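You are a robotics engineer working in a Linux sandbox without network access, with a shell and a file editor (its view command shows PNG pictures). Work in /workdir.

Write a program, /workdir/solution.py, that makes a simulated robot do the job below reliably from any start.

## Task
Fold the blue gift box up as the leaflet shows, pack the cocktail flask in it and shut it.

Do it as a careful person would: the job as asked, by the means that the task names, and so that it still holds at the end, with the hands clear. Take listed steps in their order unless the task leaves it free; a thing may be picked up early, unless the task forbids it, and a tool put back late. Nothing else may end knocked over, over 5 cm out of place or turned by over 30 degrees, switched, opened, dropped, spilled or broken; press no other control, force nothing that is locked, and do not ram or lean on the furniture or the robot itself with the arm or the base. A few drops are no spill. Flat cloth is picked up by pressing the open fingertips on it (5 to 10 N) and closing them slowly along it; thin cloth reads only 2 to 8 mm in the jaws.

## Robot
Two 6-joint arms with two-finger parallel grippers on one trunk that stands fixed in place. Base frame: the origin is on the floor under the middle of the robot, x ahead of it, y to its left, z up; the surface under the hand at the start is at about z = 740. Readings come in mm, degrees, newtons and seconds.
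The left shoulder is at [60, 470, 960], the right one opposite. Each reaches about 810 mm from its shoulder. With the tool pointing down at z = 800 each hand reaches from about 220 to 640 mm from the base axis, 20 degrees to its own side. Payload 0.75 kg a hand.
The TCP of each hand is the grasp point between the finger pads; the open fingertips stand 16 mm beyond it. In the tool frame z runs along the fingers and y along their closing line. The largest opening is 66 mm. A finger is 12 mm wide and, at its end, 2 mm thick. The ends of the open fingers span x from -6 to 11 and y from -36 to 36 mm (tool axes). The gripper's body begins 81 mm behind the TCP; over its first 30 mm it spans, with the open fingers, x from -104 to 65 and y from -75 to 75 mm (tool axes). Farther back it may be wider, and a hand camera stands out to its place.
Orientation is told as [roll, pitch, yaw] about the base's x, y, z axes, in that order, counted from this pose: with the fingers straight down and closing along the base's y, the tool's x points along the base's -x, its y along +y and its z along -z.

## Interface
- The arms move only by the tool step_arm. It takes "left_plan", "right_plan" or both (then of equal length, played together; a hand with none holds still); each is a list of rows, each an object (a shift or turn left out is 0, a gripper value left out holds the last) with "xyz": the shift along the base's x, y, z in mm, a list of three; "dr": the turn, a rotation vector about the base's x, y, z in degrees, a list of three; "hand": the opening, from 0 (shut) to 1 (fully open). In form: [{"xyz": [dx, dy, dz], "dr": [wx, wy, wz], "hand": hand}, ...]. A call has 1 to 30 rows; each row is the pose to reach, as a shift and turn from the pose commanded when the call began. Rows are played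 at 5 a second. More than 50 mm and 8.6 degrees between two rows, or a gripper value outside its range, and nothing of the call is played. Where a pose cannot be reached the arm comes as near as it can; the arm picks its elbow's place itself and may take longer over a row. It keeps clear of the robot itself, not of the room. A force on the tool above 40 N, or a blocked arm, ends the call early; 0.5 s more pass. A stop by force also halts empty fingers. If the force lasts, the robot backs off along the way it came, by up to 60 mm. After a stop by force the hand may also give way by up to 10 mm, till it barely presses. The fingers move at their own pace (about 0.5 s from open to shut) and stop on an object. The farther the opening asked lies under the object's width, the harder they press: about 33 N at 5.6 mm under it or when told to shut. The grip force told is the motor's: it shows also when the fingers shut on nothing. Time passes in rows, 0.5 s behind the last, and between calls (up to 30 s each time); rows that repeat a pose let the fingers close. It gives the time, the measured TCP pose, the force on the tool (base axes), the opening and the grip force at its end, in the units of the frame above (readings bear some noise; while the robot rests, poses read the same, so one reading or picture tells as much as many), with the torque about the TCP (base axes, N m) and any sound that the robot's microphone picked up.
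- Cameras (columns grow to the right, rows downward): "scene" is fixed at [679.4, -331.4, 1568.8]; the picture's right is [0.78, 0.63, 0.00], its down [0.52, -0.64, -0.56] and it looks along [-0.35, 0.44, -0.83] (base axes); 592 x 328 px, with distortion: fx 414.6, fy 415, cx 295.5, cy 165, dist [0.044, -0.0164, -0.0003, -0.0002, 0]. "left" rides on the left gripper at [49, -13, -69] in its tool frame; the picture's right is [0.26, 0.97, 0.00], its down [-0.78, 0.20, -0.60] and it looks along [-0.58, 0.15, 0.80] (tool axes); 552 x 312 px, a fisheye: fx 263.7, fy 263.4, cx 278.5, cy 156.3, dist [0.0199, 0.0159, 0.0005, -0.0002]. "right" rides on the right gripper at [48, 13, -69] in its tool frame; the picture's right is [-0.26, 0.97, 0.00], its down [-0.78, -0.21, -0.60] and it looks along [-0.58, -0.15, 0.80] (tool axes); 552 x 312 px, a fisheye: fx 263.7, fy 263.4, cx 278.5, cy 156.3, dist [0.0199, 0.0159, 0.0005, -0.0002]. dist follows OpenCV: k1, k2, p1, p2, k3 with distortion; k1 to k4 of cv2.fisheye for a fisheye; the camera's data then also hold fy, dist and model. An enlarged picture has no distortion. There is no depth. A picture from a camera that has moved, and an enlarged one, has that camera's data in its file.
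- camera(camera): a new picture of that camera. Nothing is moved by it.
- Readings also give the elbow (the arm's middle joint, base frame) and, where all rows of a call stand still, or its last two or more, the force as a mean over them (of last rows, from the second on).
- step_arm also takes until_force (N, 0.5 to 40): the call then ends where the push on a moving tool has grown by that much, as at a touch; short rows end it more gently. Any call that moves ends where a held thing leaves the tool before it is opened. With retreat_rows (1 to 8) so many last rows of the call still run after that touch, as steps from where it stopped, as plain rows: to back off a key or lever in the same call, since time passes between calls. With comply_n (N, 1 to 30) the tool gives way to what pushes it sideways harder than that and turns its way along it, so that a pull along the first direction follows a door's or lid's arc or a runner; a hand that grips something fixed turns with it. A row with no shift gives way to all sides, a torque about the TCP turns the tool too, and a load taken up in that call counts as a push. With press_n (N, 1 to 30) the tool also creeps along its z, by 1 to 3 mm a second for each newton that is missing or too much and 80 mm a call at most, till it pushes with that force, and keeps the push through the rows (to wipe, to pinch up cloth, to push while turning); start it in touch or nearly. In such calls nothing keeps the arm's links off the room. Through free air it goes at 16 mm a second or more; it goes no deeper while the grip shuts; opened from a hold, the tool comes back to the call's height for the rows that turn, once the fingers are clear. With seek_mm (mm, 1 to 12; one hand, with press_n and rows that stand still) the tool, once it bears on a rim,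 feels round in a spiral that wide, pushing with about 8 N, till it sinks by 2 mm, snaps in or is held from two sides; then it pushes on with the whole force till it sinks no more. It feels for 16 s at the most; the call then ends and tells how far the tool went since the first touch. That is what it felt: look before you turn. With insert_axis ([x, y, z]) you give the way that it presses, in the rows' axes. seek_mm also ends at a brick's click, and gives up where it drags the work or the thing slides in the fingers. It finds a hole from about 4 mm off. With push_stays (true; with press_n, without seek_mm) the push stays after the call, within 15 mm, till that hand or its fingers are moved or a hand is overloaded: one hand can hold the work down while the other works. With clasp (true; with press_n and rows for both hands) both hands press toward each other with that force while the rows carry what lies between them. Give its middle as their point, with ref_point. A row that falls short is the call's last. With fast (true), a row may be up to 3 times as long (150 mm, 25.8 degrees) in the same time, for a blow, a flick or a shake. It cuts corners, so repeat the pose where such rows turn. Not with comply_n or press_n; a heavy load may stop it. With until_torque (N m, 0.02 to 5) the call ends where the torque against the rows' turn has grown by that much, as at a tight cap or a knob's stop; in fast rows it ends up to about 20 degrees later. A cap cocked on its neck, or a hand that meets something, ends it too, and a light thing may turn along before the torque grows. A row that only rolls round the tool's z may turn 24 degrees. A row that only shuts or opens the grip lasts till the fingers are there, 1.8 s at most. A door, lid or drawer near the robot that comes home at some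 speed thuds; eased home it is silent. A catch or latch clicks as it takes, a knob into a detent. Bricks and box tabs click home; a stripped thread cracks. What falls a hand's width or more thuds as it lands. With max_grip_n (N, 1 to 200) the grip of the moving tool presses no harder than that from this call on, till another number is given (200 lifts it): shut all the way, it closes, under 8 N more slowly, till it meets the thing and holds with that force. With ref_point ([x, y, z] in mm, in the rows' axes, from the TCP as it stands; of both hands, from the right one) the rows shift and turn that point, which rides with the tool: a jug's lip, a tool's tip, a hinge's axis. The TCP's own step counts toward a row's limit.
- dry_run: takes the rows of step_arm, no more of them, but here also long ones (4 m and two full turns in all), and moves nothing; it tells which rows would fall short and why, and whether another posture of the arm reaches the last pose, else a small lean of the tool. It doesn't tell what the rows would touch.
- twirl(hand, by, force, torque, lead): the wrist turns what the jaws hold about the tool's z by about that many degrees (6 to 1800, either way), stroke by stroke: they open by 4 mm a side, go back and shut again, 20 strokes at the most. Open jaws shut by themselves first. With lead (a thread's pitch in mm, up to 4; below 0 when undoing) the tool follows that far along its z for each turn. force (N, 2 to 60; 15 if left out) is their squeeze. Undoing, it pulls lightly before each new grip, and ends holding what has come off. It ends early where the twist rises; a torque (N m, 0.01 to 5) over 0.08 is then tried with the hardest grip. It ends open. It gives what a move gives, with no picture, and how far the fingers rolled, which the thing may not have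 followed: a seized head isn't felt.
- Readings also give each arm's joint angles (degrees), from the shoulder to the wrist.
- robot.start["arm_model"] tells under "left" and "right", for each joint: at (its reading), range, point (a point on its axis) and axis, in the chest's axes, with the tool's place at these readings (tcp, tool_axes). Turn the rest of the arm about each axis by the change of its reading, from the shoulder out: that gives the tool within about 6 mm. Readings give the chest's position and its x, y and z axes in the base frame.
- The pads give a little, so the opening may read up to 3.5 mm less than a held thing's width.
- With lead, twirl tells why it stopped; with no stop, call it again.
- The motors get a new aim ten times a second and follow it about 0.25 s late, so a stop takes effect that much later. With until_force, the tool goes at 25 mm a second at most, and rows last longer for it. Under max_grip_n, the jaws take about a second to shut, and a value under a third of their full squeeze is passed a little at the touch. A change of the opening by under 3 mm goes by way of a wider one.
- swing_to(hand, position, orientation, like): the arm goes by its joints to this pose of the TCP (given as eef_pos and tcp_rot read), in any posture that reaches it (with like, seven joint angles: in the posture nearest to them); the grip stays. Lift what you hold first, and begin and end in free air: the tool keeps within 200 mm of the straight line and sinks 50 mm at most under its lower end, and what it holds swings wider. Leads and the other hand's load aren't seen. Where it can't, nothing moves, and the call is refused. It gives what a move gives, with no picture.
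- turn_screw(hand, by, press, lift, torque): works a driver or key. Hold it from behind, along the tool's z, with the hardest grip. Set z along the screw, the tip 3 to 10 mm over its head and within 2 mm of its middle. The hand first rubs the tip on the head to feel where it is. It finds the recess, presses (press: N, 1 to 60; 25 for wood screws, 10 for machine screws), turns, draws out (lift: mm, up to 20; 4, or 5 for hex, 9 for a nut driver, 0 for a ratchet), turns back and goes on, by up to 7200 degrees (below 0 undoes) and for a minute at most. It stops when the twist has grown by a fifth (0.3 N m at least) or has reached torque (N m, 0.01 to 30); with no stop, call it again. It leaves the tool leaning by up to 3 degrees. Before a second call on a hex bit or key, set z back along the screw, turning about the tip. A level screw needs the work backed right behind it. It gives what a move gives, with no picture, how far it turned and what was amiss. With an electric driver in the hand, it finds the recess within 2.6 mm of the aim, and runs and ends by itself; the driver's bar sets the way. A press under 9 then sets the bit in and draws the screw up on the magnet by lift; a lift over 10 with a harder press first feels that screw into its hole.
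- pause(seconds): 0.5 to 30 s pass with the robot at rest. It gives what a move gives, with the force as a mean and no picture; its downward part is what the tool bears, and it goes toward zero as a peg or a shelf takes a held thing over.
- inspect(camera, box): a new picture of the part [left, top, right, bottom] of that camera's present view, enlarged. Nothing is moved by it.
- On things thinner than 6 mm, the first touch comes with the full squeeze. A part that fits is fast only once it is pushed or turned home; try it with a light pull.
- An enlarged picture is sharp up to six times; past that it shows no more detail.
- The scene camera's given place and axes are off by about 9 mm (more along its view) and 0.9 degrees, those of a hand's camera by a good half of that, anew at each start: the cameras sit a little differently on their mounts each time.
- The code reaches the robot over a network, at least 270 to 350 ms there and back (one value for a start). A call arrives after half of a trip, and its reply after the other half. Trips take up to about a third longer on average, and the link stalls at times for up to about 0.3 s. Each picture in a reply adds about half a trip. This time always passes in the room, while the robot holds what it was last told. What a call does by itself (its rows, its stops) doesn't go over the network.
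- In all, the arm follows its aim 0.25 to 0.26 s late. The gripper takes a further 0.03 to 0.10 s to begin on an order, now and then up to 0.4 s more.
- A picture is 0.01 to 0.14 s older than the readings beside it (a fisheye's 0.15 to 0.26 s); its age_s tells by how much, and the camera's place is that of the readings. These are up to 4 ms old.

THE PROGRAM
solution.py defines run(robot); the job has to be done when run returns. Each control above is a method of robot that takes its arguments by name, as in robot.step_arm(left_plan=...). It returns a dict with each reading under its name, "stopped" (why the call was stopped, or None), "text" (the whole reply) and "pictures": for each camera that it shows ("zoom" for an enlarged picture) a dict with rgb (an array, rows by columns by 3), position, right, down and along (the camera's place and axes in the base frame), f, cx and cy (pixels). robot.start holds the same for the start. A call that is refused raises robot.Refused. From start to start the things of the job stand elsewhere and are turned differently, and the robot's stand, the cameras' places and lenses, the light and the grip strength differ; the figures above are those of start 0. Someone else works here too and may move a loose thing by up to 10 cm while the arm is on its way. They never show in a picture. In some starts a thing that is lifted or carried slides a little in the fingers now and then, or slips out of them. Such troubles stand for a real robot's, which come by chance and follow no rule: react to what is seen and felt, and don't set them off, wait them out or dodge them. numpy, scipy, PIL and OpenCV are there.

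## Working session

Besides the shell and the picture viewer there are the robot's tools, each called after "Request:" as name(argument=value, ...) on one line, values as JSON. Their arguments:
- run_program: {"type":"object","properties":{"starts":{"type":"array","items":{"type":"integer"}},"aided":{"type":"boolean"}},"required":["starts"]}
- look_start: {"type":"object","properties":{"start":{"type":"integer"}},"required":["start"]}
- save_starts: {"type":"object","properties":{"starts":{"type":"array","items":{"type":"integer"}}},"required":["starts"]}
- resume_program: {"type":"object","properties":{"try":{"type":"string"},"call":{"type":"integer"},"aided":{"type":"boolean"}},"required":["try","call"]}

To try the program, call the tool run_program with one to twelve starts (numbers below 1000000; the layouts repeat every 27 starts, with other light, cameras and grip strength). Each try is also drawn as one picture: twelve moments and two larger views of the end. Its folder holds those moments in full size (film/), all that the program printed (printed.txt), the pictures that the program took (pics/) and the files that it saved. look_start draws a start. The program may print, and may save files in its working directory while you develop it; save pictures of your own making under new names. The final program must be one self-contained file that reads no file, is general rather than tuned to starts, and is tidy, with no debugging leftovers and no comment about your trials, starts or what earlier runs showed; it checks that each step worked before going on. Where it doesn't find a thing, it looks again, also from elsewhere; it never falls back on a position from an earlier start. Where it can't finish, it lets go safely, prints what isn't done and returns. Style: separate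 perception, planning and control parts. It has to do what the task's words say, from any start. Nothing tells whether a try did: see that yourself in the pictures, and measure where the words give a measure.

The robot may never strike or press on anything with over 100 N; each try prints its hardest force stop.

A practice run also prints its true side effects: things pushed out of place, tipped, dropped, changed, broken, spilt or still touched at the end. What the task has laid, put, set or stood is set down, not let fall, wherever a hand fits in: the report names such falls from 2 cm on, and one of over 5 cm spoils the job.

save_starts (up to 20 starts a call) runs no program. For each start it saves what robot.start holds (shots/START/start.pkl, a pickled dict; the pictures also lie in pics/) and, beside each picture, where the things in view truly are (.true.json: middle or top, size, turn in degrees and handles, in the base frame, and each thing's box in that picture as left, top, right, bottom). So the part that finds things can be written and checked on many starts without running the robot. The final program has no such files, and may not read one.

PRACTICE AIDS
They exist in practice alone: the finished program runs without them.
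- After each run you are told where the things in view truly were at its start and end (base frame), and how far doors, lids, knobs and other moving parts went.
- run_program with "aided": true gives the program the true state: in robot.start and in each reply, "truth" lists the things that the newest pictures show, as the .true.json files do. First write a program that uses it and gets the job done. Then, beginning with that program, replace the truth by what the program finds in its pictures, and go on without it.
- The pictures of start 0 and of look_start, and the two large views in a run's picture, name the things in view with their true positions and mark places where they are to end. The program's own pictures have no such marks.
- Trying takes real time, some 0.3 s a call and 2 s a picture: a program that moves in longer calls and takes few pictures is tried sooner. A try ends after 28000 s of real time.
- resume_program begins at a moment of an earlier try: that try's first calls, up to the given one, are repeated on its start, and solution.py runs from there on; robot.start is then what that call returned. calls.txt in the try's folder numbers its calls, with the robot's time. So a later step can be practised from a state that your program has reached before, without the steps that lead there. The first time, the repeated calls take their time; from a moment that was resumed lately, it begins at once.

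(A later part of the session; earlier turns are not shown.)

Request:
run_program(starts=[1,6,8,11,12,15,17,20,21,23,24,26], aided=true)

```text
start 1: the program ran to its end; ended at 1067 s after 566 calls; force stops 0; side effects: none; picture: runs/081_start1/film.png
truly, at the start (base frame, mm): blue gift box middle [377.0, 21.0, 741.0], turned -63.0 degrees; cocktail flask middle [625.0, -81.0, 752.0], turned 167.0 degrees; blue gift box inside top [381.0, 22.0, 743.0], turned -63.0 degrees; blue gift box right front ear middle [359.0, -109.0, 741.0], turned to -0.0 degrees (shut 90.0, open 0.0); blue gift box right outer wall middle [429.0, -81.0, 741.0], turned to -0.0 degrees (shut 90.0, open 0.0); blue gift box right wall top middle [443.0, -107.0, 741.0], turned to -0.0 degrees (shut 90.0, open 0.0); blue gift box front wall middle [309.0, -14.0, 741.0], turned to 0.0 degrees (shut 90.0, open 0.0); blue gift box right inner wall middle [455.0, -132.0, 741.0], turned to 0.0 degrees (shut 90.0, open 0.0); blue gift box left front ear middle [261.0, 82.0, 741.0], turned to -0.0 degrees (shut 90.0, open 0.0); blue gift box left outer wall middle [326.0, 122.0, 741.0], turned to -0.0 degrees (shut 90.0, open 0.0); blue gift box left wall top middle [312.0, 148.0, 741.0], turned to -0.0 degrees (shut 90.0, open 0.0); blue gift box left inner wall middle [300.0, 173.0, 741.0], turned to 0.0 degrees (shut 90.0, open 0.0); blue gift box right back ear middle [494.0, -40.0, 741.0], turned to 0.0 degrees (shut 90.0, open 0.0); blue gift box left back ear middle [396.0, 150.0, 741.0], turned to 0.0 degrees (shut 90.0, open 0.0); blue gift box back wall middle [446.0, 56.0, 741.0], turned to -0.0 degrees (shut 90.0, open 0.0); blue gift box right lid wing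 middle [557.0, 5.0, 741.0], turned to 0.0 degrees (shut 90.0, open 0.0)
truly, at the end (base frame, mm): blue gift box left wall top middle [429.0, 142.0, 793.0], turned to 83.1 degrees (shut 90.0, open 0.0); blue gift box right wall top middle [423.0, -28.0, 793.0], turned to 86.0 degrees (shut 90.0, open 0.0); blue gift box left front ear middle [397.0, 143.0, 768.0], turned to 89.4 degrees (shut 90.0, open 0.0); blue gift box left outer wall middle [430.0, 146.0, 767.0], turned to 89.5 degrees (shut 90.0, open 0.0); blue gift box left inner wall middle [429.0, 139.0, 769.0], turned to 96.0 degrees (shut 90.0, open 0.0); blue gift box right outer wall middle [423.0, -31.0, 767.0], turned to 89.4 degrees (shut 90.0, open 0.0); blue gift box right front ear middle [391.0, -27.0, 768.0], turned to 89.4 degrees (shut 90.0, open 0.0); blue gift box left lid wing middle [429.0, 131.0, 772.0], turned to 98.8 degrees (shut 90.0, open 0.0); blue gift box right inner wall middle [423.0, -24.0, 768.0], turned to 93.2 degrees (shut 90.0, open 0.0); blue gift box right lid wing middle [424.0, -17.0, 772.0], turned to 99.4 degrees (shut 90.0, open 0.0); leaflet middle [625.0, 353.0, 873.0], turned -46.0 degrees; blue gift box lid middle [426.0, 57.0, 790.0], turned to 91.1 degrees (shut 90.0, open 0.0); blue gift box front wall middle [372.0, 59.0, 767.0], turned to 83.3 degrees (shut 90.0, open 0.0); blue gift box tuck flap middle [377.0, 59.0, 766.0], turned to 88.1 degrees (shut 90.0, open 0.0); blue gift box back wall middle [477.0, 55.0, 767.0], turned to 91.5 degrees (shut 90.0, open 0.0)
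truly, parts that move: blue gift box right front ear turns from 90 (shut) to 0 (open) degrees: -0 at the start, -14.4 to 147 on the way, 89.4 at the end; blue gift box right outer wall turns from 90 (shut) to 0 (open) degrees: -0 at the start, -0.2 to 95 on the way, 89.4 at the end; blue gift box right wall top turns from 90 (shut) to 0 (open) degrees: -0 at the start, -0 to 96.9 on the way, 86 at the end; blue gift box front wall turns from 90 (shut) to 0 (open) degrees: 0 at the start, 0 to 140.1 on the way, 83.3 at the end; blue gift box right inner wall turns from 90 (shut) to 0 (open) degrees: 0 at the start, 0 to 111.7 on the way, 93.2 at the end; blue gift box left front ear turns from 90 (shut) to 0 (open) degrees: -0 at the start, -30.2 to 149 on the way, 89.4 at the end; blue gift box left outer wall turns from 90 (shut) to 0 (open) degrees: -0 at the start, -1.3 to 94.8 on the way, 89.5 at the end; blue gift box left wall top turns from 90 (shut) to 0 (open) degrees: -0 at the start, -0.1 to 97.4 on the way, 83.1 at the end
shut_lid DONE 2505 s real

start 6: the program ran to its end; ended at 1037 s after 534 calls; force stops 0; side effects: none; picture: runs/081_start6/film.png
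truly, at the start (base frame, mm): blue gift box middle [337.0, 106.0, 741.0], turned -46.0 degrees; cocktail flask middle [556.0, -93.0, 752.0], turned 94.0 degrees; blue gift box inside top [340.0, 109.0, 743.0], turned -46.0 degrees; blue gift box right front ear middle [356.0, -24.0, 741.0], turned to -0.0 degrees (shut 90.0, open 0.0); blue gift box left lid wing middle [383.0, 281.0, 741.0], turned to 0.0 degrees (shut 90.0, open 0.0); blue gift box tuck flap middle [500.0, 260.0, 741.0], turned to -0.0 degrees (shut 90.0, open 0.0); leaflet middle [601.0, 495.0, 873.0], turned -37.0 degrees; blue gift box lid middle [448.0, 211.0, 741.0], turned to -0.0 degrees (shut 90.0, open 0.0); blue gift box right inner wall middle [455.0, -18.0, 741.0], turned to 0.0 degrees (shut 90.0, open 0.0); blue gift box right wall top middle [436.0, 2.0, 741.0], turned to 0.0 degrees (shut 90.0, open 0.0); blue gift box right outer wall middle [416.0, 23.0, 741.0], turned to -0.0 degrees (shut 90.0, open 0.0); blue gift box left back ear middle [318.0, 236.0, 741.0], turned to 0.0 degrees (shut 90.0, open 0.0); blue gift box front wall middle [282.0, 53.0, 741.0], turned to 0.0 degrees (shut 90.0, open 0.0); blue gift box back wall middle [393.0, 159.0, 741.0], turned to -0.0 degrees (shut 90.0, open 0.0); blue gift box right lid wing middle [514.0, 143.0, 741.0], turned to 0.0 degrees (shut 90.0, open 0.0); blue gift box right back ear middle [466.0, 80.0, 741.0], turned to 0.0 degrees (shut 90.0, open 0.0)
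truly, at the end (base frame, mm): blue gift box middle [432.0, 53.0, 741.0], turned -92.0 degrees; blue gift box left wall top middle [435.0, 138.0, 793.0], turned to 84.1 degrees (shut 90.0, open 0.0); blue gift box right wall top middle [429.0, -33.0, 793.0], turned to 87.1 degrees (shut 90.0, open 0.0); blue gift box left front ear middle [403.0, 139.0, 768.0], turned to 89.4 degrees (shut 90.0, open 0.0); blue gift box left outer wall middle [435.0, 141.0, 767.0], turned to 89.5 degrees (shut 90.0, open 0.0); blue gift box right outer wall middle [429.0, -36.0, 767.0], turned to 89.4 degrees (shut 90.0, open 0.0); blue gift box left inner wall middle [435.0, 134.0, 769.0], turned to 95.1 degrees (shut 90.0, open 0.0); blue gift box left lid wing middle [435.0, 126.0, 772.0], turned to 102.3 degrees (shut 90.0, open 0.0); blue gift box right inner wall middle [429.0, -29.0, 768.0], turned to 92.1 degrees (shut 90.0, open 0.0); blue gift box right lid wing middle [430.0, -21.0, 772.0], turned to 102.3 degrees (shut 90.0, open 0.0); blue gift box lid middle [432.0, 53.0, 790.0], turned to 91.1 degrees (shut 90.0, open 0.0); blue gift box front wall middle [378.0, 54.0, 767.0], turned to 83.8 degrees (shut 90.0, open 0.0); blue gift box tuck flap middle [383.0, 54.0, 766.0], turned to 88.2 degrees (shut 90.0, open 0.0); leaflet middle [601.0, 495.0, 873.0], turned -37.0 degrees; blue gift box back wall middle [483.0, 51.0, 767.0], turned to 91.5 degrees (shut 90.0, open 0.0)
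truly, parts that move: blue gift box right front ear turns from 90 (shut) to 0 (open) degrees: -0 at the start, -23.9 to 147.6 on the way, 89.4 at the end; blue gift box left lid wing turns from 90 (shut) to 0 (open) degrees: 0 at the start, -0.7 to 172 on the way, 102.3 at the end; blue gift box tuck flap turns from 90 (shut) to 0 (open) degrees: -0 at the start, -1.4 to 107.4 on the way, 88.2 at the end; blue gift box lid turns from 90 (shut) to 0 (open) degrees: -0 at the start, -4.3 to 91.2 on the way, 91.1 at the end; blue gift box right inner wall turns from 90 (shut) to 0 (open) degrees: 0 at the start, 0 to 108.5 on the way, 92.1 at the end; blue gift box right wall top turns from 90 (shut) to 0 (open) degrees: 0 at the start, 0 to 97.8 on the way, 87.1 at the end; blue gift box right outer wall turns from 90 (shut) to 0 (open) degrees: -0 at the start, -0.1 to 95.9 on the way, 89.4 at the end; blue gift box left back ear turns from 90 (shut) to 0 (open) degrees: 0 at the start, -68.2 to 134.5 on the way, 89.4 at the end
shut_lid DONE 2520 s real

start 8: the program ran to its end; ended at 1038 s after 532 calls; force stops 0; side effects: none; picture: runs/081_start8/film.png
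truly, at the start (base frame, mm): blue gift box middle [328.0, 87.0, 741.0], turned -94.0 degrees; cocktail flask middle [546.0, -92.0, 752.0], turned -19.0 degrees; blue gift box inside top [332.0, 86.0, 743.0], turned -94.0 degrees; blue gift box right inner wall middle [316.0, -84.0, 741.0], turned to 0.0 degrees (shut 90.0, open 0.0); blue gift box right wall top middle [318.0, -56.0, 741.0], turned to 0.0 degrees (shut 90.0, open 0.0); blue gift box right outer wall middle [320.0, -27.0, 741.0], turned to -0.0 degrees (shut 90.0, open 0.0); blue gift box right front ear middle [245.0, -15.0, 741.0], turned to -0.0 degrees (shut 90.0, open 0.0); blue gift box left outer wall middle [335.0, 200.0, 741.0], turned to -0.0 degrees (shut 90.0, open 0.0); blue gift box left front ear middle [260.0, 199.0, 741.0], turned to -0.0 degrees (shut 90.0, open 0.0); blue gift box front wall middle [251.0, 92.0, 741.0], turned to 0.0 degrees (shut 90.0, open 0.0); blue gift box left wall top middle [337.0, 229.0, 741.0], turned to -0.0 degrees (shut 90.0, open 0.0); blue gift box right back ear middle [396.0, -26.0, 741.0], turned to 0.0 degrees (shut 90.0, open 0.0); blue gift box left back ear middle [410.0, 188.0, 741.0], turned to 0.0 degrees (shut 90.0, open 0.0); blue gift box back wall middle [405.0, 81.0, 741.0], turned to -0.0 degrees (shut 90.0, open 0.0); blue gift box left inner wall middle [339.0, 257.0, 741.0], turned to 0.0 degrees (shut 90.0, open 0.0); blue gift box left lid wing middle [487.0, 171.0, 741.0], turned to 0.0 degrees (shut 90.0, open 0.0)
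truly, at the end (base frame, mm): blue gift box left wall top middle [426.0, 142.0, 793.0], turned to 87.2 degrees (shut 90.0, open 0.0); blue gift box right wall top middle [419.0, -28.0, 792.0], turned to 91.7 degrees (shut 90.0, open 0.0); blue gift box left outer wall middle [426.0, 146.0, 767.0], turned to 89.4 degrees (shut 90.0, open 0.0); blue gift box left inner wall middle [426.0, 139.0, 768.0], turned to 92.0 degrees (shut 90.0, open 0.0); blue gift box right outer wall middle [419.0, -31.0, 767.0], turned to 89.4 degrees (shut 90.0, open 0.0); blue gift box left lid wing middle [426.0, 131.0, 772.0], turned to 99.6 degrees (shut 90.0, open 0.0); blue gift box right front ear middle [388.0, -27.0, 768.0], turned to 89.4 degrees (shut 90.0, open 0.0); blue gift box right inner wall middle [419.0, -24.0, 768.0], turned to 87.5 degrees (shut 90.0, open 0.0); blue gift box right lid wing middle [420.0, -17.0, 772.0], turned to 98.8 degrees (shut 90.0, open 0.0); blue gift box lid middle [423.0, 57.0, 790.0], turned to 91.2 degrees (shut 90.0, open 0.0); blue gift box front wall middle [369.0, 59.0, 767.0], turned to 84.2 degrees (shut 90.0, open 0.0); blue gift box tuck flap middle [374.0, 59.0, 766.0], turned to 88.2 degrees (shut 90.0, open 0.0); blue gift box back wall middle [473.0, 55.0, 767.0], turned to 91.5 degrees (shut 90.0, open 0.0); leaflet middle [772.0, 225.0, 873.0], turned -95.0 degrees
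truly, parts that move: blue gift box right inner wall turns from 90 (shut) to 0 (open) degrees: 0 at the start, 0 to 109.4 on the way, 87.5 at the end; blue gift box right wall top turns from 90 (shut) to 0 (open) degrees: 0 at the start, 0 to 98.4 on the way, 91.7 at the end; blue gift box right outer wall turns from 90 (shut) to 0 (open) degrees: -0 at the start, -0.3 to 96 on the way, 89.4 at the end; blue gift box right front ear turns from 90 (shut) to 0 (open) degrees: -0 at the start, -9.9 to 151.2 on the way, 89.4 at the end; blue gift box left outer wall turns from 90 (shut) to 0 (open) degrees: -0 at the start, -1.8 to 96.2 on the way, 89.4 at the end; blue gift box left front ear turns from 90 (shut) to 0 (open) degrees: -0 at the start, -29.4 to 152.1 on the way, 89.4 at the end; blue gift box front wall turns from 90 (shut) to 0 (open) degrees: 0 at the start, 0 to 141.1 on the way, 84.2 at the end; blue gift box left wall top turns from 90 (shut) to 0 (open) degrees: -0 at the start, -0.1 to 96.9 on the way, 87.2 at the end
shut_lid DONE 2366 s real

start 11: the program ran to its end; ended at 1326 s after 805 calls; force stops 0; side effects: none; picture: runs/081_start11/film.png
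truly, at the start (base frame, mm): blue gift box middle [276.0, 34.0, 741.0], turned -48.0 degrees; cocktail flask middle [592.0, 53.0, 752.0], turned 150.0 degrees; blue gift box inside top [279.0, 37.0, 743.0], turned -48.0 degrees; blue gift box right front ear middle [291.0, -96.0, 741.0], turned to -0.0 degrees (shut 90.0, open 0.0); blue gift box right wall top middle [371.0, -72.0, 741.0], turned to 0.0 degrees (shut 90.0, open 0.0); blue gift box right inner wall middle [390.0, -93.0, 741.0], turned to 0.0 degrees (shut 90.0, open 0.0); blue gift box right outer wall middle [352.0, -51.0, 741.0], turned to -0.0 degrees (shut 90.0, open 0.0); blue gift box left lid wing middle [326.0, 207.0, 741.0], turned to 0.0 degrees (shut 90.0, open 0.0); blue gift box lid middle [389.0, 136.0, 741.0], turned to -0.0 degrees (shut 90.0, open 0.0); blue gift box tuck flap middle [442.0, 184.0, 741.0], turned to -0.0 degrees (shut 90.0, open 0.0); blue gift box left back ear middle [260.0, 164.0, 741.0], turned to 0.0 degrees (shut 90.0, open 0.0); blue gift box front wall middle [219.0, -17.0, 741.0], turned to 0.0 degrees (shut 90.0, open 0.0); blue gift box right back ear middle [404.0, 5.0, 741.0], turned to 0.0 degrees (shut 90.0, open 0.0); blue gift box back wall middle [333.0, 86.0, 741.0], turned to -0.0 degrees (shut 90.0, open 0.0); blue gift box right lid wing middle [453.0, 66.0, 741.0], turned to 0.0 degrees (shut 90.0, open 0.0); blue gift box left outer wall middle [199.0, 119.0, 741.0], turned to -0.0 degrees (shut 90.0, open 0.0)
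truly, at the end (base frame, mm): blue gift box left wall top middle [428.0, 142.0, 793.0], turned to 82.8 degrees (shut 90.0, open 0.0); blue gift box right wall top middle [420.0, -28.0, 793.0], turned to 90.1 degrees (shut 90.0, open 0.0); blue gift box left front ear middle [396.0, 144.0, 768.0], turned to 89.4 degrees (shut 90.0, open 0.0); blue gift box left outer wall middle [428.0, 146.0, 767.0], turned to 89.5 degrees (shut 90.0, open 0.0); blue gift box right outer wall middle [420.0, -31.0, 767.0], turned to 89.4 degrees (shut 90.0, open 0.0); blue gift box right front ear middle [388.0, -26.0, 768.0], turned to 89.4 degrees (shut 90.0, open 0.0); blue gift box left inner wall middle [428.0, 139.0, 769.0], turned to 96.3 degrees (shut 90.0, open 0.0); blue gift box left lid wing middle [428.0, 131.0, 772.0], turned to 99.4 degrees (shut 90.0, open 0.0); blue gift box right inner wall middle [420.0, -24.0, 768.0], turned to 89.1 degrees (shut 90.0, open 0.0); blue gift box right lid wing middle [421.0, -17.0, 772.0], turned to 98.7 degrees (shut 90.0, open 0.0); leaflet middle [607.0, 337.0, 873.0], turned -41.0 degrees; blue gift box lid middle [424.0, 57.0, 790.0], turned to 91.1 degrees (shut 90.0, open 0.0); blue gift box front wall middle [370.0, 60.0, 767.0], turned to 83.9 degrees (shut 90.0, open 0.0); blue gift box tuck flap middle [375.0, 59.0, 766.0], turned to 88.2 degrees (shut 90.0, open 0.0); blue gift box back wall middle [475.0, 55.0, 767.0], turned to 91.5 degrees (shut 90.0, open 0.0)
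truly, parts that move: blue gift box right front ear turns from 90 (shut) to 0 (open) degrees: -0 at the start, -9.8 to 152.5 on the way, 89.4 at the end; blue gift box right wall top turns from 90 (shut) to 0 (open) degrees: 0 at the start, 0 to 98.4 on the way, 90.1 at the end; blue gift box right inner wall turns from 90 (shut) to 0 (open) degrees: 0 at the start, 0 to 110.2 on the way, 89.1 at the end; blue gift box right outer wall turns from 90 (shut) to 0 (open) degrees: -0 at the start, -0.4 to 96.3 on the way, 89.4 at the end; blue gift box left lid wing turns from 90 (shut) to 0 (open) degrees: 0 at the start, -1.7 to 172 on the way, 99.4 at the end; blue gift box lid turns from 90 (shut) to 0 (open) degrees: -0 at the start, -3.9 to 91.2 on the way, 91.1 at the end; blue gift box tuck flap turns from 90 (shut) to 0 (open) degrees: -0 at the start, -1.4 to 108.6 on the way, 88.2 at the end; blue gift box left back ear turns from 90 (shut) to 0 (open) degrees: 0 at the start, -69.2 to 130.9 on the way, 89.4 at the end
Could not pack the flask at once: the flask is not in the box.
shut_lid DONE 3119 s real

start 12: the program ran to its end; ended at 1077 s after 580 calls; force stops 0; side effects: none; picture: runs/081_start12/film.png
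truly, at the start (base frame, mm): blue gift box middle [350.0, 83.0, 741.0], turned -61.0 degrees; cocktail flask middle [551.0, -80.0, 752.0], turned 117.0 degrees; blue gift box inside top [353.0, 85.0, 743.0], turned -61.0 degrees; blue gift box right front ear middle [335.0, -47.0, 741.0], turned to -0.0 degrees (shut 90.0, open 0.0); blue gift box right inner wall middle [432.0, -66.0, 741.0], turned to 0.0 degrees (shut 90.0, open 0.0); blue gift box right wall top middle [419.0, -42.0, 741.0], turned to -0.0 degrees (shut 90.0, open 0.0); blue gift box right outer wall middle [405.0, -17.0, 741.0], turned to -0.0 degrees (shut 90.0, open 0.0); blue gift box front wall middle [283.0, 46.0, 741.0], turned to 0.0 degrees (shut 90.0, open 0.0); blue gift box right back ear middle [468.0, 26.0, 741.0], turned to 0.0 degrees (shut 90.0, open 0.0); blue gift box left back ear middle [365.0, 214.0, 741.0], turned to 0.0 degrees (shut 90.0, open 0.0); blue gift box left outer wall middle [295.0, 183.0, 741.0], turned to -0.0 degrees (shut 90.0, open 0.0); blue gift box left wall top middle [281.0, 208.0, 741.0], turned to -0.0 degrees (shut 90.0, open 0.0); blue gift box left lid wing middle [438.0, 241.0, 741.0], turned to 0.0 degrees (shut 90.0, open 0.0); blue gift box left inner wall middle [268.0, 233.0, 741.0], turned to 0.0 degrees (shut 90.0, open 0.0); blue gift box back wall middle [418.0, 120.0, 741.0], turned to -0.0 degrees (shut 90.0, open 0.0); blue gift box lid middle [484.0, 157.0, 741.0], turned to -0.0 degrees (shut 90.0, open 0.0)
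truly, at the end (base frame, mm): blue gift box middle [344.0, 80.0, 741.0], turned -107.0 degrees; blue gift box left wall top middle [369.0, 162.0, 793.0], turned to 84.2 degrees (shut 90.0, open 0.0); blue gift box right wall top middle [319.0, -1.0, 793.0], turned to 90.4 degrees (shut 90.0, open 0.0); blue gift box left front ear middle [339.0, 171.0, 768.0], turned to 89.4 degrees (shut 90.0, open 0.0); blue gift box left outer wall middle [370.0, 165.0, 767.0], turned to 89.5 degrees (shut 90.0, open 0.0); blue gift box right outer wall middle [318.0, -4.0, 767.0], turned to 89.4 degrees (shut 90.0, open 0.0); blue gift box left inner wall middle [368.0, 158.0, 768.0], turned to 94.9 degrees (shut 90.0, open 0.0); blue gift box right inner wall middle [320.0, 3.0, 768.0], turned to 88.8 degrees (shut 90.0, open 0.0); blue gift box right lid wing middle [322.0, 9.0, 772.0], turned to 98.4 degrees (shut 90.0, open 0.0); blue gift box lid middle [345.0, 80.0, 790.0], turned to 91.2 degrees (shut 90.0, open 0.0); blue gift box front wall middle [293.0, 96.0, 767.0], turned to 84.1 degrees (shut 90.0, open 0.0); blue gift box tuck flap middle [297.0, 95.0, 766.0], turned to 88.2 degrees (shut 90.0, open 0.0); blue gift box back wall middle [393.0, 65.0, 767.0], turned to 91.5 degrees (shut 90.0, open 0.0); leaflet middle [615.0, 416.0, 873.0], turned -44.0 degrees
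truly, parts that move: blue gift box right front ear turns from 90 (shut) to 0 (open) degrees: -0 at the start, -12.5 to 147.9 on the way, 89.4 at the end; blue gift box right inner wall turns from 90 (shut) to 0 (open) degrees: 0 at the start, -0.1 to 112 on the way, 88.8 at the end; blue gift box right wall top turns from 90 (shut) to 0 (open) degrees: -0 at the start, -0 to 96 on the way, 90.4 at the end; blue gift box right outer wall turns from 90 (shut) to 0 (open) degrees: -0 at the start, -0.4 to 95.5 on the way, 89.4 at the end; blue gift box front wall turns from 90 (shut) to 0 (open) degrees: 0 at the start, 0 to 140.5 on the way, 84.1 at the end; blue gift box right back ear turns from 90 (shut) to 0 (open) degrees: 0 at the start, -3.3 to 133.1 on the way, 89.4 at the end; blue gift box left back ear turns from 90 (shut) to 0 (open) degrees: 0 at the start, -68.1 to 131.9 on the way, 89.4 at the end; blue gift box left outer wall turns from 90 (shut) to 0 (open) degrees: -0 at the start, -1.6 to 96.7 on the way, 89.5 at the end
Could not shut the lid at once: the tuck flap did not go behind the front wall.
shut_lid DONE 2647 s real

start 15: the program ran to its end; ended at 978 s after 518 calls; force stops 0; side effects: none; picture: runs/081_start15/film.png
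truly, at the start (base frame, mm): blue gift box middle [355.0, 112.0, 741.0], turned -94.0 degrees; cocktail flask middle [468.0, -98.0, 752.0], turned -145.0 degrees; blue gift box inside top [359.0, 112.0, 743.0], turned -94.0 degrees; blue gift box left inner wall middle [368.0, 282.0, 741.0], turned to 0.0 degrees (shut 90.0, open 0.0); blue gift box left wall top middle [366.0, 254.0, 741.0], turned to -0.0 degrees (shut 90.0, open 0.0); blue gift box left back ear middle [438.0, 213.0, 741.0], turned to 0.0 degrees (shut 90.0, open 0.0); blue gift box left outer wall middle [363.0, 226.0, 741.0], turned to -0.0 degrees (shut 90.0, open 0.0); blue gift box right inner wall middle [341.0, -59.0, 741.0], turned to 0.0 degrees (shut 90.0, open 0.0); blue gift box right wall top middle [344.0, -31.0, 741.0], turned to -0.0 degrees (shut 90.0, open 0.0); blue gift box right outer wall middle [346.0, -2.0, 741.0], turned to -0.0 degrees (shut 90.0, open 0.0); blue gift box left lid wing middle [515.0, 195.0, 741.0], turned to 0.0 degrees (shut 90.0, open 0.0); blue gift box right back ear middle [422.0, -1.0, 741.0], turned to 0.0 degrees (shut 90.0, open 0.0); blue gift box left front ear middle [287.0, 225.0, 741.0], turned to -0.0 degrees (shut 90.0, open 0.0); blue gift box right front ear middle [271.0, 11.0, 741.0], turned to -0.0 degrees (shut 90.0, open 0.0); blue gift box back wall middle [431.0, 106.0, 741.0], turned to -0.0 degrees (shut 90.0, open 0.0); blue gift box lid middle [507.0, 100.0, 741.0], turned to -0.0 degrees (shut 90.0, open 0.0)
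truly, at the end (base frame, mm): blue gift box right wall top middle [417.0, -26.0, 793.0], turned to 85.0 degrees (shut 90.0, open 0.0); blue gift box left wall top middle [424.0, 144.0, 793.0], turned to 82.5 degrees (shut 90.0, open 0.0); blue gift box left front ear middle [392.0, 146.0, 768.0], turned to 89.4 degrees (shut 90.0, open 0.0); blue gift box right outer wall middle [417.0, -29.0, 767.0], turned to 89.5 degrees (shut 90.0, open 0.0); blue gift box right front ear middle [385.0, -25.0, 768.0], turned to 89.4 degrees (shut 90.0, open 0.0); blue gift box left outer wall middle [424.0, 148.0, 767.0], turned to 89.5 degrees (shut 90.0, open 0.0); blue gift box right inner wall middle [417.0, -22.0, 768.0], turned to 94.1 degrees (shut 90.0, open 0.0); blue gift box left inner wall middle [424.0, 141.0, 769.0], turned to 96.6 degrees (shut 90.0, open 0.0); blue gift box right lid wing middle [418.0, -15.0, 772.0], turned to 99.5 degrees (shut 90.0, open 0.0); blue gift box lid middle [421.0, 59.0, 790.0], turned to 91.2 degrees (shut 90.0, open 0.0); blue gift box front wall middle [366.0, 61.0, 767.0], turned to 83.4 degrees (shut 90.0, open 0.0); blue gift box tuck flap middle [372.0, 61.0, 766.0], turned to 88.1 degrees (shut 90.0, open 0.0); blue gift box back wall middle [471.0, 57.0, 767.0], turned to 91.5 degrees (shut 90.0, open 0.0)
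truly, parts that move: blue gift box left inner wall turns from 90 (shut) to 0 (open) degrees: 0 at the start, 0 to 111.1 on the way, 96.6 at the end; blue gift box left wall top turns from 90 (shut) to 0 (open) degrees: -0 at the start, -0.1 to 97 on the way, 82.5 at the end; blue gift box left back ear turns from 90 (shut) to 0 (open) degrees: 0 at the start, -68.9 to 132.6 on the way, 89.4 at the end; blue gift box left outer wall turns from 90 (shut) to 0 (open) degrees: -0 at the start, -1.7 to 95 on the way, 89.5 at the end; blue gift box right inner wall turns from 90 (shut) to 0 (open) degrees: 0 at the start, -0.1 to 110.3 on the way, 94.1 at the end; blue gift box right wall top turns from 90 (shut) to 0 (open) degrees: -0 at the start, -0.2 to 98.3 on the way, 85 at the end; blue gift box right outer wall turns from 90 (shut) to 0 (open) degrees: -0 at the start, -0.2 to 95.9 on the way, 89.5 at the end; blue gift box left lid wing turns from 90 (shut) to 0 (open) degrees: 0 at the start, -0.8 to 172 on the way, 99.2 at the end
shut_lid DONE 2221 s real

start 17: the program ran to its end; ended at 1078 s after 551 calls; force stops 1, the hardest at 40 N; side effects: none; picture: runs/081_start17/film.png
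truly, at the start (base frame, mm): blue gift box middle [354.0, 156.0, 741.0], turned -72.0 degrees; cocktail flask middle [636.0, -67.0, 752.0], turned 14.0 degrees; blue gift box inside top [358.0, 158.0, 743.0], turned -72.0 degrees; blue gift box left lid wing middle [471.0, 294.0, 741.0], turned to 0.0 degrees (shut 90.0, open 0.0); blue gift box left back ear middle [393.0, 282.0, 741.0], turned to 0.0 degrees (shut 90.0, open 0.0); leaflet middle [641.0, 371.0, 873.0], turned -41.0 degrees; blue gift box left outer wall middle [319.0, 265.0, 741.0], turned to -0.0 degrees (shut 90.0, open 0.0); blue gift box left wall top middle [310.0, 292.0, 741.0], turned to -0.0 degrees (shut 90.0, open 0.0); blue gift box lid middle [499.0, 203.0, 741.0], turned to -0.0 degrees (shut 90.0, open 0.0); blue gift box back wall middle [427.0, 180.0, 741.0], turned to -0.0 degrees (shut 90.0, open 0.0); blue gift box left inner wall middle [301.0, 319.0, 741.0], turned to 0.0 degrees (shut 90.0, open 0.0); blue gift box tuck flap middle [567.0, 225.0, 741.0], turned to -0.0 degrees (shut 90.0, open 0.0); blue gift box left front ear middle [249.0, 235.0, 741.0], turned to -0.0 degrees (shut 90.0, open 0.0); blue gift box right lid wing middle [529.0, 113.0, 741.0], turned to 0.0 degrees (shut 90.0, open 0.0); blue gift box front wall middle [281.0, 133.0, 741.0], turned to 0.0 degrees (shut 90.0, open 0.0); blue gift box right back ear middle [459.0, 78.0, 741.0], turned to 0.0 degrees (shut 90.0, open 0.0)
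truly, at the end (base frame, mm): blue gift box middle [423.0, 55.0, 741.0], turned -92.0 degrees; blue gift box right wall top middle [420.0, -30.0, 793.0], turned to 86.1 degrees (shut 90.0, open 0.0); blue gift box left wall top middle [426.0, 140.0, 793.0], turned to 83.0 degrees (shut 90.0, open 0.0); blue gift box right outer wall middle [420.0, -34.0, 767.0], turned to 89.4 degrees (shut 90.0, open 0.0); blue gift box right front ear middle [388.0, -29.0, 768.0], turned to 89.4 degrees (shut 90.0, open 0.0); blue gift box left front ear middle [394.0, 141.0, 768.0], turned to 89.4 degrees (shut 90.0, open 0.0); blue gift box left outer wall middle [426.0, 143.0, 767.0], turned to 89.5 degrees (shut 90.0, open 0.0); blue gift box right inner wall middle [421.0, -27.0, 768.0], turned to 93.0 degrees (shut 90.0, open 0.0); blue gift box right lid wing middle [421.0, -18.0, 772.0], turned to 102.2 degrees (shut 90.0, open 0.0); blue gift box left inner wall middle [426.0, 136.0, 769.0], turned to 96.2 degrees (shut 90.0, open 0.0); leaflet middle [641.0, 371.0, 873.0], turned -41.0 degrees; blue gift box lid middle [424.0, 55.0, 790.0], turned to 91.2 degrees (shut 90.0, open 0.0); blue gift box front wall middle [369.0, 57.0, 767.0], turned to 83.4 degrees (shut 90.0, open 0.0); blue gift box tuck flap middle [374.0, 56.0, 766.0], turned to 88.1 degrees (shut 90.0, open 0.0); blue gift box back wall middle [474.0, 53.0, 767.0], turned to 91.4 degrees (shut 90.0, open 0.0)
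truly, parts that move: blue gift box left lid wing turns from 90 (shut) to 0 (open) degrees: 0 at the start, -0.8 to 172 on the way, 98.9 at the end; blue gift box left back ear turns from 90 (shut) to 0 (open) degrees: 0 at the start, -68.4 to 135 on the way, 89.4 at the end; blue gift box left outer wall turns from 90 (shut) to 0 (open) degrees: -0 at the start, -1.4 to 94.7 on the way, 89.5 at the end; blue gift box left wall top turns from 90 (shut) to 0 (open) degrees: -0 at the start, -0.2 to 95.2 on the way, 83 at the end; blue gift box lid turns from 90 (shut) to 0 (open) degrees: -0 at the start, -4.4 to 91.2 on the way, 91.2 at the end; blue gift box back wall turns from 90 (shut) to 0 (open) degrees: -0 at the start, -0 to 137.9 on the way, 91.4 at the end; blue gift box left inner wall turns from 90 (shut) to 0 (open) degrees: 0 at the start, 0 to 110.6 on the way, 96.2 at the end; blue gift box tuck flap turns from 90 (shut) to 0 (open) degrees: -0 at the start, -1.4 to 107.8 on the way, 88.1 at the end
shut_lid DONE 2497 s real

start 20: the program ran to its end; ended at 1012 s after 549 calls; force stops 0; side effects: none; picture: runs/081_start20/film.png
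truly, at the start (base frame, mm): blue gift box middle [274.0, 130.0, 741.0], turned -76.0 degrees; cocktail flask middle [482.0, -26.0, 752.0], turned 131.0 degrees; blue gift box inside top [278.0, 131.0, 743.0], turned -76.0 degrees; blue gift box left lid wing middle [400.0, 260.0, 741.0], turned to 0.0 degrees (shut 90.0, open 0.0); blue gift box left back ear middle [322.0, 253.0, 741.0], turned to 0.0 degrees (shut 90.0, open 0.0); blue gift box right wall top middle [309.0, -8.0, 741.0], turned to -0.0 degrees (shut 90.0, open 0.0); blue gift box right inner wall middle [315.0, -35.0, 741.0], turned to 0.0 degrees (shut 90.0, open 0.0); blue gift box right outer wall middle [302.0, 20.0, 741.0], turned to -0.0 degrees (shut 90.0, open 0.0); blue gift box lid middle [422.0, 167.0, 741.0], turned to -0.0 degrees (shut 90.0, open 0.0); blue gift box right front ear middle [227.0, 8.0, 741.0], turned to -0.0 degrees (shut 90.0, open 0.0); blue gift box tuck flap middle [492.0, 184.0, 741.0], turned to -0.0 degrees (shut 90.0, open 0.0); blue gift box back wall middle [349.0, 149.0, 741.0], turned to -0.0 degrees (shut 90.0, open 0.0); blue gift box right back ear middle [373.0, 45.0, 741.0], turned to 0.0 degrees (shut 90.0, open 0.0); blue gift box left outer wall middle [247.0, 241.0, 741.0], turned to -0.0 degrees (shut 90.0, open 0.0); blue gift box left wall top middle [240.0, 269.0, 741.0], turned to -0.0 degrees (shut 90.0, open 0.0); blue gift box left inner wall middle [233.0, 296.0, 741.0], turned to 0.0 degrees (shut 90.0, open 0.0)
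truly, at the end (base frame, mm): blue gift box right wall top middle [420.0, -36.0, 793.0], turned to 83.1 degrees (shut 90.0, open 0.0); blue gift box left wall top middle [428.0, 134.0, 793.0], turned to 81.5 degrees (shut 90.0, open 0.0); blue gift box left front ear middle [396.0, 136.0, 768.0], turned to 89.4 degrees (shut 90.0, open 0.0); blue gift box right outer wall middle [420.0, -39.0, 767.0], turned to 89.5 degrees (shut 90.0, open 0.0); blue gift box right front ear middle [388.0, -34.0, 768.0], turned to 89.4 degrees (shut 90.0, open 0.0); blue gift box left outer wall middle [428.0, 137.0, 767.0], turned to 89.5 degrees (shut 90.0, open 0.0); blue gift box right inner wall middle [420.0, -32.0, 769.0], turned to 96.0 degrees (shut 90.0, open 0.0); blue gift box left inner wall middle [428.0, 130.0, 769.0], turned to 97.6 degrees (shut 90.0, open 0.0); blue gift box right lid wing middle [421.0, -25.0, 772.0], turned to 99.5 degrees (shut 90.0, open 0.0); leaflet middle [445.0, 548.0, 873.0], turned -52.0 degrees; blue gift box lid middle [424.0, 49.0, 790.0], turned to 91.2 degrees (shut 90.0, open 0.0); blue gift box front wall middle [369.0, 52.0, 767.0], turned to 82.9 degrees (shut 90.0, open 0.0); blue gift box tuck flap middle [375.0, 51.0, 766.0], turned to 88.1 degrees (shut 90.0, open 0.0); blue gift box back wall middle [475.0, 47.0, 767.0], turned to 91.5 degrees (shut 90.0, open 0.0)
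truly, parts that move: blue gift box left lid wing turns from 90 (shut) to 0 (open) degrees: 0 at the start, -0.1 to 172 on the way, 98.9 at the end; blue gift box left back ear turns from 90 (shut) to 0 (open) degrees: 0 at the start, -68.7 to 133.7 on the way, 89.4 at the end; blue gift box right wall top turns from 90 (shut) to 0 (open) degrees: -0 at the start, -0 to 98.7 on the way, 83.1 at the end; blue gift box right inner wall turns from 90 (shut) to 0 (open) degrees: 0 at the start, 0 to 110.9 on the way, 96 at the end; blue gift box right outer wall turns from 90 (shut) to 0 (open) degrees: -0 at the start, -0.1 to 94.9 on the way, 89.5 at the end; blue gift box lid turns from 90 (shut) to 0 (open) degrees: -0 at the start, -3.8 to 91.2 on the way, 91.2 at the end; blue gift box right front ear turns from 90 (shut) to 0 (open) degrees: -0 at the start, -15.3 to 151.9 on the way, 89.4 at the end; blue gift box tuck flap turns from 90 (shut) to 0 (open) degrees: -0 at the start, -1.2 to 108.6 on the way, 88.1 at the end
shut_lid DONE 2451 s real

start 21: the program ran to its end; ended at 1064 s after 563 calls; force stops 0; side effects: none; picture: runs/081_start21/film.png
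truly, at the start (base frame, mm): blue gift box middle [309.0, 55.0, 741.0], turned -74.0 degrees; cocktail flask middle [491.0, -91.0, 752.0], turned -29.0 degrees; blue gift box inside top [312.0, 56.0, 743.0], turned -74.0 degrees; blue gift box right inner wall middle [356.0, -109.0, 741.0], turned to 0.0 degrees (shut 90.0, open 0.0); blue gift box right wall top middle [348.0, -82.0, 741.0], turned to -0.0 degrees (shut 90.0, open 0.0); blue gift box right outer wall middle [340.0, -54.0, 741.0], turned to -0.0 degrees (shut 90.0, open 0.0); blue gift box right front ear middle [266.0, -69.0, 741.0], turned to -0.0 degrees (shut 90.0, open 0.0); blue gift box right back ear middle [411.0, -27.0, 741.0], turned to 0.0 degrees (shut 90.0, open 0.0); blue gift box left back ear middle [352.0, 179.0, 741.0], turned to 0.0 degrees (shut 90.0, open 0.0); blue gift box left outer wall middle [277.0, 165.0, 741.0], turned to -0.0 degrees (shut 90.0, open 0.0); blue gift box left wall top middle [269.0, 192.0, 741.0], turned to -0.0 degrees (shut 90.0, open 0.0); blue gift box back wall middle [383.0, 77.0, 741.0], turned to -0.0 degrees (shut 90.0, open 0.0); blue gift box left inner wall middle [261.0, 219.0, 741.0], turned to 0.0 degrees (shut 90.0, open 0.0); blue gift box left front ear middle [206.0, 137.0, 741.0], turned to -0.0 degrees (shut 90.0, open 0.0); blue gift box left lid wing middle [430.0, 189.0, 741.0], turned to 0.0 degrees (shut 90.0, open 0.0); blue gift box front wall middle [235.0, 34.0, 741.0], turned to 0.0 degrees (shut 90.0, open 0.0)
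truly, at the end (base frame, mm): blue gift box middle [427.0, 55.0, 741.0], turned -94.0 degrees; blue gift box right wall top middle [422.0, -30.0, 792.0], turned to 92.9 degrees (shut 90.0, open 0.0); blue gift box left wall top middle [433.0, 140.0, 793.0], turned to 85.7 degrees (shut 90.0, open 0.0); blue gift box left front ear middle [402.0, 143.0, 768.0], turned to 89.4 degrees (shut 90.0, open 0.0); blue gift box right outer wall middle [421.0, -33.0, 767.0], turned to 89.4 degrees (shut 90.0, open 0.0); blue gift box left outer wall middle [434.0, 144.0, 767.0], turned to 89.4 degrees (shut 90.0, open 0.0); blue gift box right front ear middle [390.0, -27.0, 768.0], turned to 89.4 degrees (shut 90.0, open 0.0); blue gift box left inner wall middle [433.0, 137.0, 768.0], turned to 93.4 degrees (shut 90.0, open 0.0); blue gift box right inner wall middle [422.0, -26.0, 767.0], turned to 86.3 degrees (shut 90.0, open 0.0); blue gift box left lid wing middle [433.0, 129.0, 772.0], turned to 98.7 degrees (shut 90.0, open 0.0); blue gift box right lid wing middle [423.0, -18.0, 772.0], turned to 100.7 degrees (shut 90.0, open 0.0); leaflet middle [648.0, 244.0, 873.0], turned -77.0 degrees; blue gift box lid middle [428.0, 55.0, 790.0], turned to 91.2 degrees (shut 90.0, open 0.0); blue gift box front wall middle [374.0, 59.0, 767.0], turned to 84.7 degrees (shut 90.0, open 0.0); blue gift box tuck flap middle [379.0, 59.0, 766.0], turned to 88.2 degrees (shut 90.0, open 0.0); blue gift box back wall middle [478.0, 52.0, 767.0], turned to 91.5 degrees (shut 90.0, open 0.0)
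truly, parts that move: blue gift box right inner wall turns from 90 (shut) to 0 (open) degrees: 0 at the start, 0 to 109.5 on the way, 86.3 at the end; blue gift box right wall top turns from 90 (shut) to 0 (open) degrees: -0 at the start, -0.2 to 97.9 on the way, 92.9 at the end; blue gift box right outer wall turns from 90 (shut) to 0 (open) degrees: -0 at the start, -0 to 95.2 on the way, 89.4 at the end; blue gift box right front ear turns from 90 (shut) to 0 (open) degrees: -0 at the start, -9.4 to 148.7 on the way, 89.4 at the end; blue gift box right back ear turns from 90 (shut) to 0 (open) degrees: 0 at the start, -4.6 to 133 on the way, 89.4 at the end; blue gift box left back ear turns from 90 (shut) to 0 (open) degrees: 0 at the start, -69.2 to 133.9 on the way, 89.4 at the end; blue gift box left outer wall turns from 90 (shut) to 0 (open) degrees: -0 at the start, -1.5 to 95.2 on the way, 89.4 at the end; blue gift box left wall top turns from 90 (shut) to 0 (open) degrees: -0 at the start, -0.2 to 97.6 on the way, 85.7 at the end
shut_lid DONE 2447 s real

start 23: the program ran to its end; ended at 1054 s after 538 calls; force stops 0; side effects: none; picture: runs/081_start23/film.png
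truly, at the start (base frame, mm): blue gift box middle [386.0, 81.0, 741.0], turned -20.0 degrees; cocktail flask middle [343.0, -81.0, 752.0], turned -53.0 degrees; blue gift box inside top [387.0, 85.0, 743.0], turned -20.0 degrees; blue gift box left lid wing middle [350.0, 258.0, 741.0], turned to 0.0 degrees (shut 90.0, open 0.0); blue gift box left back ear middle [312.0, 189.0, 741.0], turned to 0.0 degrees (shut 90.0, open 0.0); blue gift box back wall middle [413.0, 153.0, 741.0], turned to -0.0 degrees (shut 90.0, open 0.0); blue gift box lid middle [439.0, 224.0, 741.0], turned to -0.0 degrees (shut 90.0, open 0.0); blue gift box tuck flap middle [464.0, 291.0, 741.0], turned to -0.0 degrees (shut 90.0, open 0.0); blue gift box left outer wall middle [279.0, 120.0, 741.0], turned to -0.0 degrees (shut 90.0, open 0.0); blue gift box left wall top middle [252.0, 130.0, 741.0], turned to -0.0 degrees (shut 90.0, open 0.0); blue gift box right lid wing middle [528.0, 192.0, 741.0], turned to 0.0 degrees (shut 90.0, open 0.0); blue gift box left inner wall middle [226.0, 140.0, 741.0], turned to 0.0 degrees (shut 90.0, open 0.0); blue gift box right back ear middle [513.0, 115.0, 741.0], turned to 0.0 degrees (shut 90.0, open 0.0); blue gift box left front ear middle [259.0, 47.0, 741.0], turned to -0.0 degrees (shut 90.0, open 0.0); blue gift box front wall middle [359.0, 9.0, 741.0], turned to 0.0 degrees (shut 90.0, open 0.0); blue gift box right outer wall middle [493.0, 41.0, 741.0], turned to -0.0 degrees (shut 90.0, open 0.0)
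truly, at the end (base frame, mm): blue gift box left wall top middle [432.0, 130.0, 793.0], turned to 85.1 degrees (shut 90.0, open 0.0); blue gift box right wall top middle [424.0, -40.0, 793.0], turned to 84.4 degrees (shut 90.0, open 0.0); blue gift box left front ear middle [400.0, 132.0, 768.0], turned to 89.4 degrees (shut 90.0, open 0.0); blue gift box left outer wall middle [432.0, 134.0, 767.0], turned to 89.5 degrees (shut 90.0, open 0.0); blue gift box right front ear middle [393.0, -39.0, 768.0], turned to 89.4 degrees (shut 90.0, open 0.0); blue gift box right outer wall middle [424.0, -43.0, 767.0], turned to 89.5 degrees (shut 90.0, open 0.0); blue gift box left inner wall middle [432.0, 126.0, 768.0], turned to 94.0 degrees (shut 90.0, open 0.0); blue gift box right inner wall middle [424.0, -36.0, 768.0], turned to 94.7 degrees (shut 90.0, open 0.0); blue gift box left lid wing middle [431.0, 119.0, 772.0], turned to 101.0 degrees (shut 90.0, open 0.0); blue gift box lid middle [428.0, 45.0, 790.0], turned to 91.1 degrees (shut 90.0, open 0.0); blue gift box front wall middle [374.0, 47.0, 767.0], turned to 84.6 degrees (shut 90.0, open 0.0); blue gift box tuck flap middle [379.0, 47.0, 766.0], turned to 88.2 degrees (shut 90.0, open 0.0); blue gift box back wall middle [479.0, 43.0, 767.0], turned to 91.5 degrees (shut 90.0, open 0.0); thumb nut middle [290.0, -480.0, 748.0], turned 90.0 degrees; leaflet middle [748.0, 354.0, 873.0], turned -87.0 degrees; thumb nut middle [290.0, -540.0, 748.0], turned 90.0 degrees
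truly, parts that move: blue gift box left lid wing turns from 90 (shut) to 0 (open) degrees: 0 at the start, -2.1 to 172 on the way, 101 at the end; blue gift box left back ear turns from 90 (shut) to 0 (open) degrees: 0 at the start, -68.6 to 135.7 on the way, 89.4 at the end; blue gift box back wall turns from 90 (shut) to 0 (open) degrees: -0 at the start, -0.1 to 139.8 on the way, 91.5 at the end; blue gift box lid turns from 90 (shut) to 0 (open) degrees: -0 at the start, -4.2 to 91.2 on the way, 91.1 at the end; blue gift box tuck flap turns from 90 (shut) to 0 (open) degrees: -0 at the start, -5.6 to 109 on the way, 88.2 at the end; blue gift box left outer wall turns from 90 (shut) to 0 (open) degrees: -0 at the start, -1.3 to 94.6 on the way, 89.5 at the end; blue gift box left wall top turns from 90 (shut) to 0 (open) degrees: -0 at the start, -0 to 98.3 on the way, 85.1 at the end; blue gift box right lid wing turns from 90 (shut) to 0 (open) degrees: 0 at the start, 0 to 172 on the way, 99.5 at the end
shut_lid DONE 2445 s real

start 24: the program ran to its end; ended at 1015 s after 537 calls; force stops 0; side effects: none; picture: runs/081_start24/film.png
truly, at the start (base frame, mm): blue gift box middle [271.0, 159.0, 741.0], turned -71.0 degrees; cocktail flask middle [505.0, -29.0, 752.0], turned -20.0 degrees; blue gift box inside top [275.0, 160.0, 743.0], turned -71.0 degrees; blue gift box right inner wall middle [328.0, -3.0, 741.0], turned to 0.0 degrees (shut 90.0, open 0.0); blue gift box right wall top middle [318.0, 24.0, 741.0], turned to -0.0 degrees (shut 90.0, open 0.0); blue gift box right outer wall middle [309.0, 51.0, 741.0], turned to -0.0 degrees (shut 90.0, open 0.0); blue gift box right back ear middle [378.0, 82.0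, 741.0], turned to 0.0 degrees (shut 90.0, open 0.0); blue gift box right front ear middle [235.0, 32.0, 741.0], turned to -0.0 degrees (shut 90.0, open 0.0); leaflet middle [502.0, 543.0, 873.0], turned -48.0 degrees; blue gift box right lid wing middle [447.0, 119.0, 741.0], turned to 0.0 degrees (shut 90.0, open 0.0); blue gift box left lid wing middle [384.0, 299.0, 741.0], turned to 0.0 degrees (shut 90.0, open 0.0); blue gift box tuck flap middle [483.0, 232.0, 741.0], turned to -0.0 degrees (shut 90.0, open 0.0); blue gift box back wall middle [344.0, 184.0, 741.0], turned to -0.0 degrees (shut 90.0, open 0.0); blue gift box left back ear middle [307.0, 285.0, 741.0], turned to 0.0 degrees (shut 90.0, open 0.0); blue gift box lid middle [415.0, 209.0, 741.0], turned to -0.0 degrees (shut 90.0, open 0.0); blue gift box front wall middle [199.0, 133.0, 741.0], turned to 0.0 degrees (shut 90.0, open 0.0)
truly, at the end (base frame, mm): blue gift box middle [423.0, 56.0, 741.0], turned -93.0 degrees; blue gift box inside top [427.0, 55.0, 743.0], turned -93.0 degrees; blue gift box left wall top middle [428.0, 141.0, 793.0], turned to 82.7 degrees (shut 90.0, open 0.0); blue gift box right wall top middle [418.0, -30.0, 793.0], turned to 85.5 degrees (shut 90.0, open 0.0); blue gift box left front ear middle [395.0, 142.0, 768.0], turned to 89.4 degrees (shut 90.0, open 0.0); blue gift box left outer wall middle [428.0, 144.0, 767.0], turned to 89.5 degrees (shut 90.0, open 0.0); blue gift box left inner wall middle [427.0, 137.0, 769.0], turned to 96.4 degrees (shut 90.0, open 0.0); blue gift box left lid wing middle [427.0, 130.0, 772.0], turned to 98.7 degrees (shut 90.0, open 0.0); blue gift box right outer wall middle [418.0, -33.0, 767.0], turned to 89.4 degrees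 (shut 90.0, open 0.0); blue gift box right front ear middle [386.0, -28.0, 768.0], turned to 89.4 degrees (shut 90.0, open 0.0); blue gift box right inner wall middle [418.0, -26.0, 768.0], turned to 93.7 degrees (shut 90.0, open 0.0); blue gift box right lid wing middle [419.0, -18.0, 772.0], turned to 99.1 degrees (shut 90.0, open 0.0); blue gift box lid middle [423.0, 56.0, 790.0], turned to 91.1 degrees (shut 90.0, open 0.0); leaflet middle [502.0, 543.0, 873.0], turned -48.0 degrees; blue gift box front wall middle [368.0, 59.0, 767.0], turned to 83.2 degrees (shut 90.0, open 0.0); blue gift box tuck flap middle [374.0, 58.0, 766.0], turned to 88.1 degrees (shut 90.0, open 0.0)
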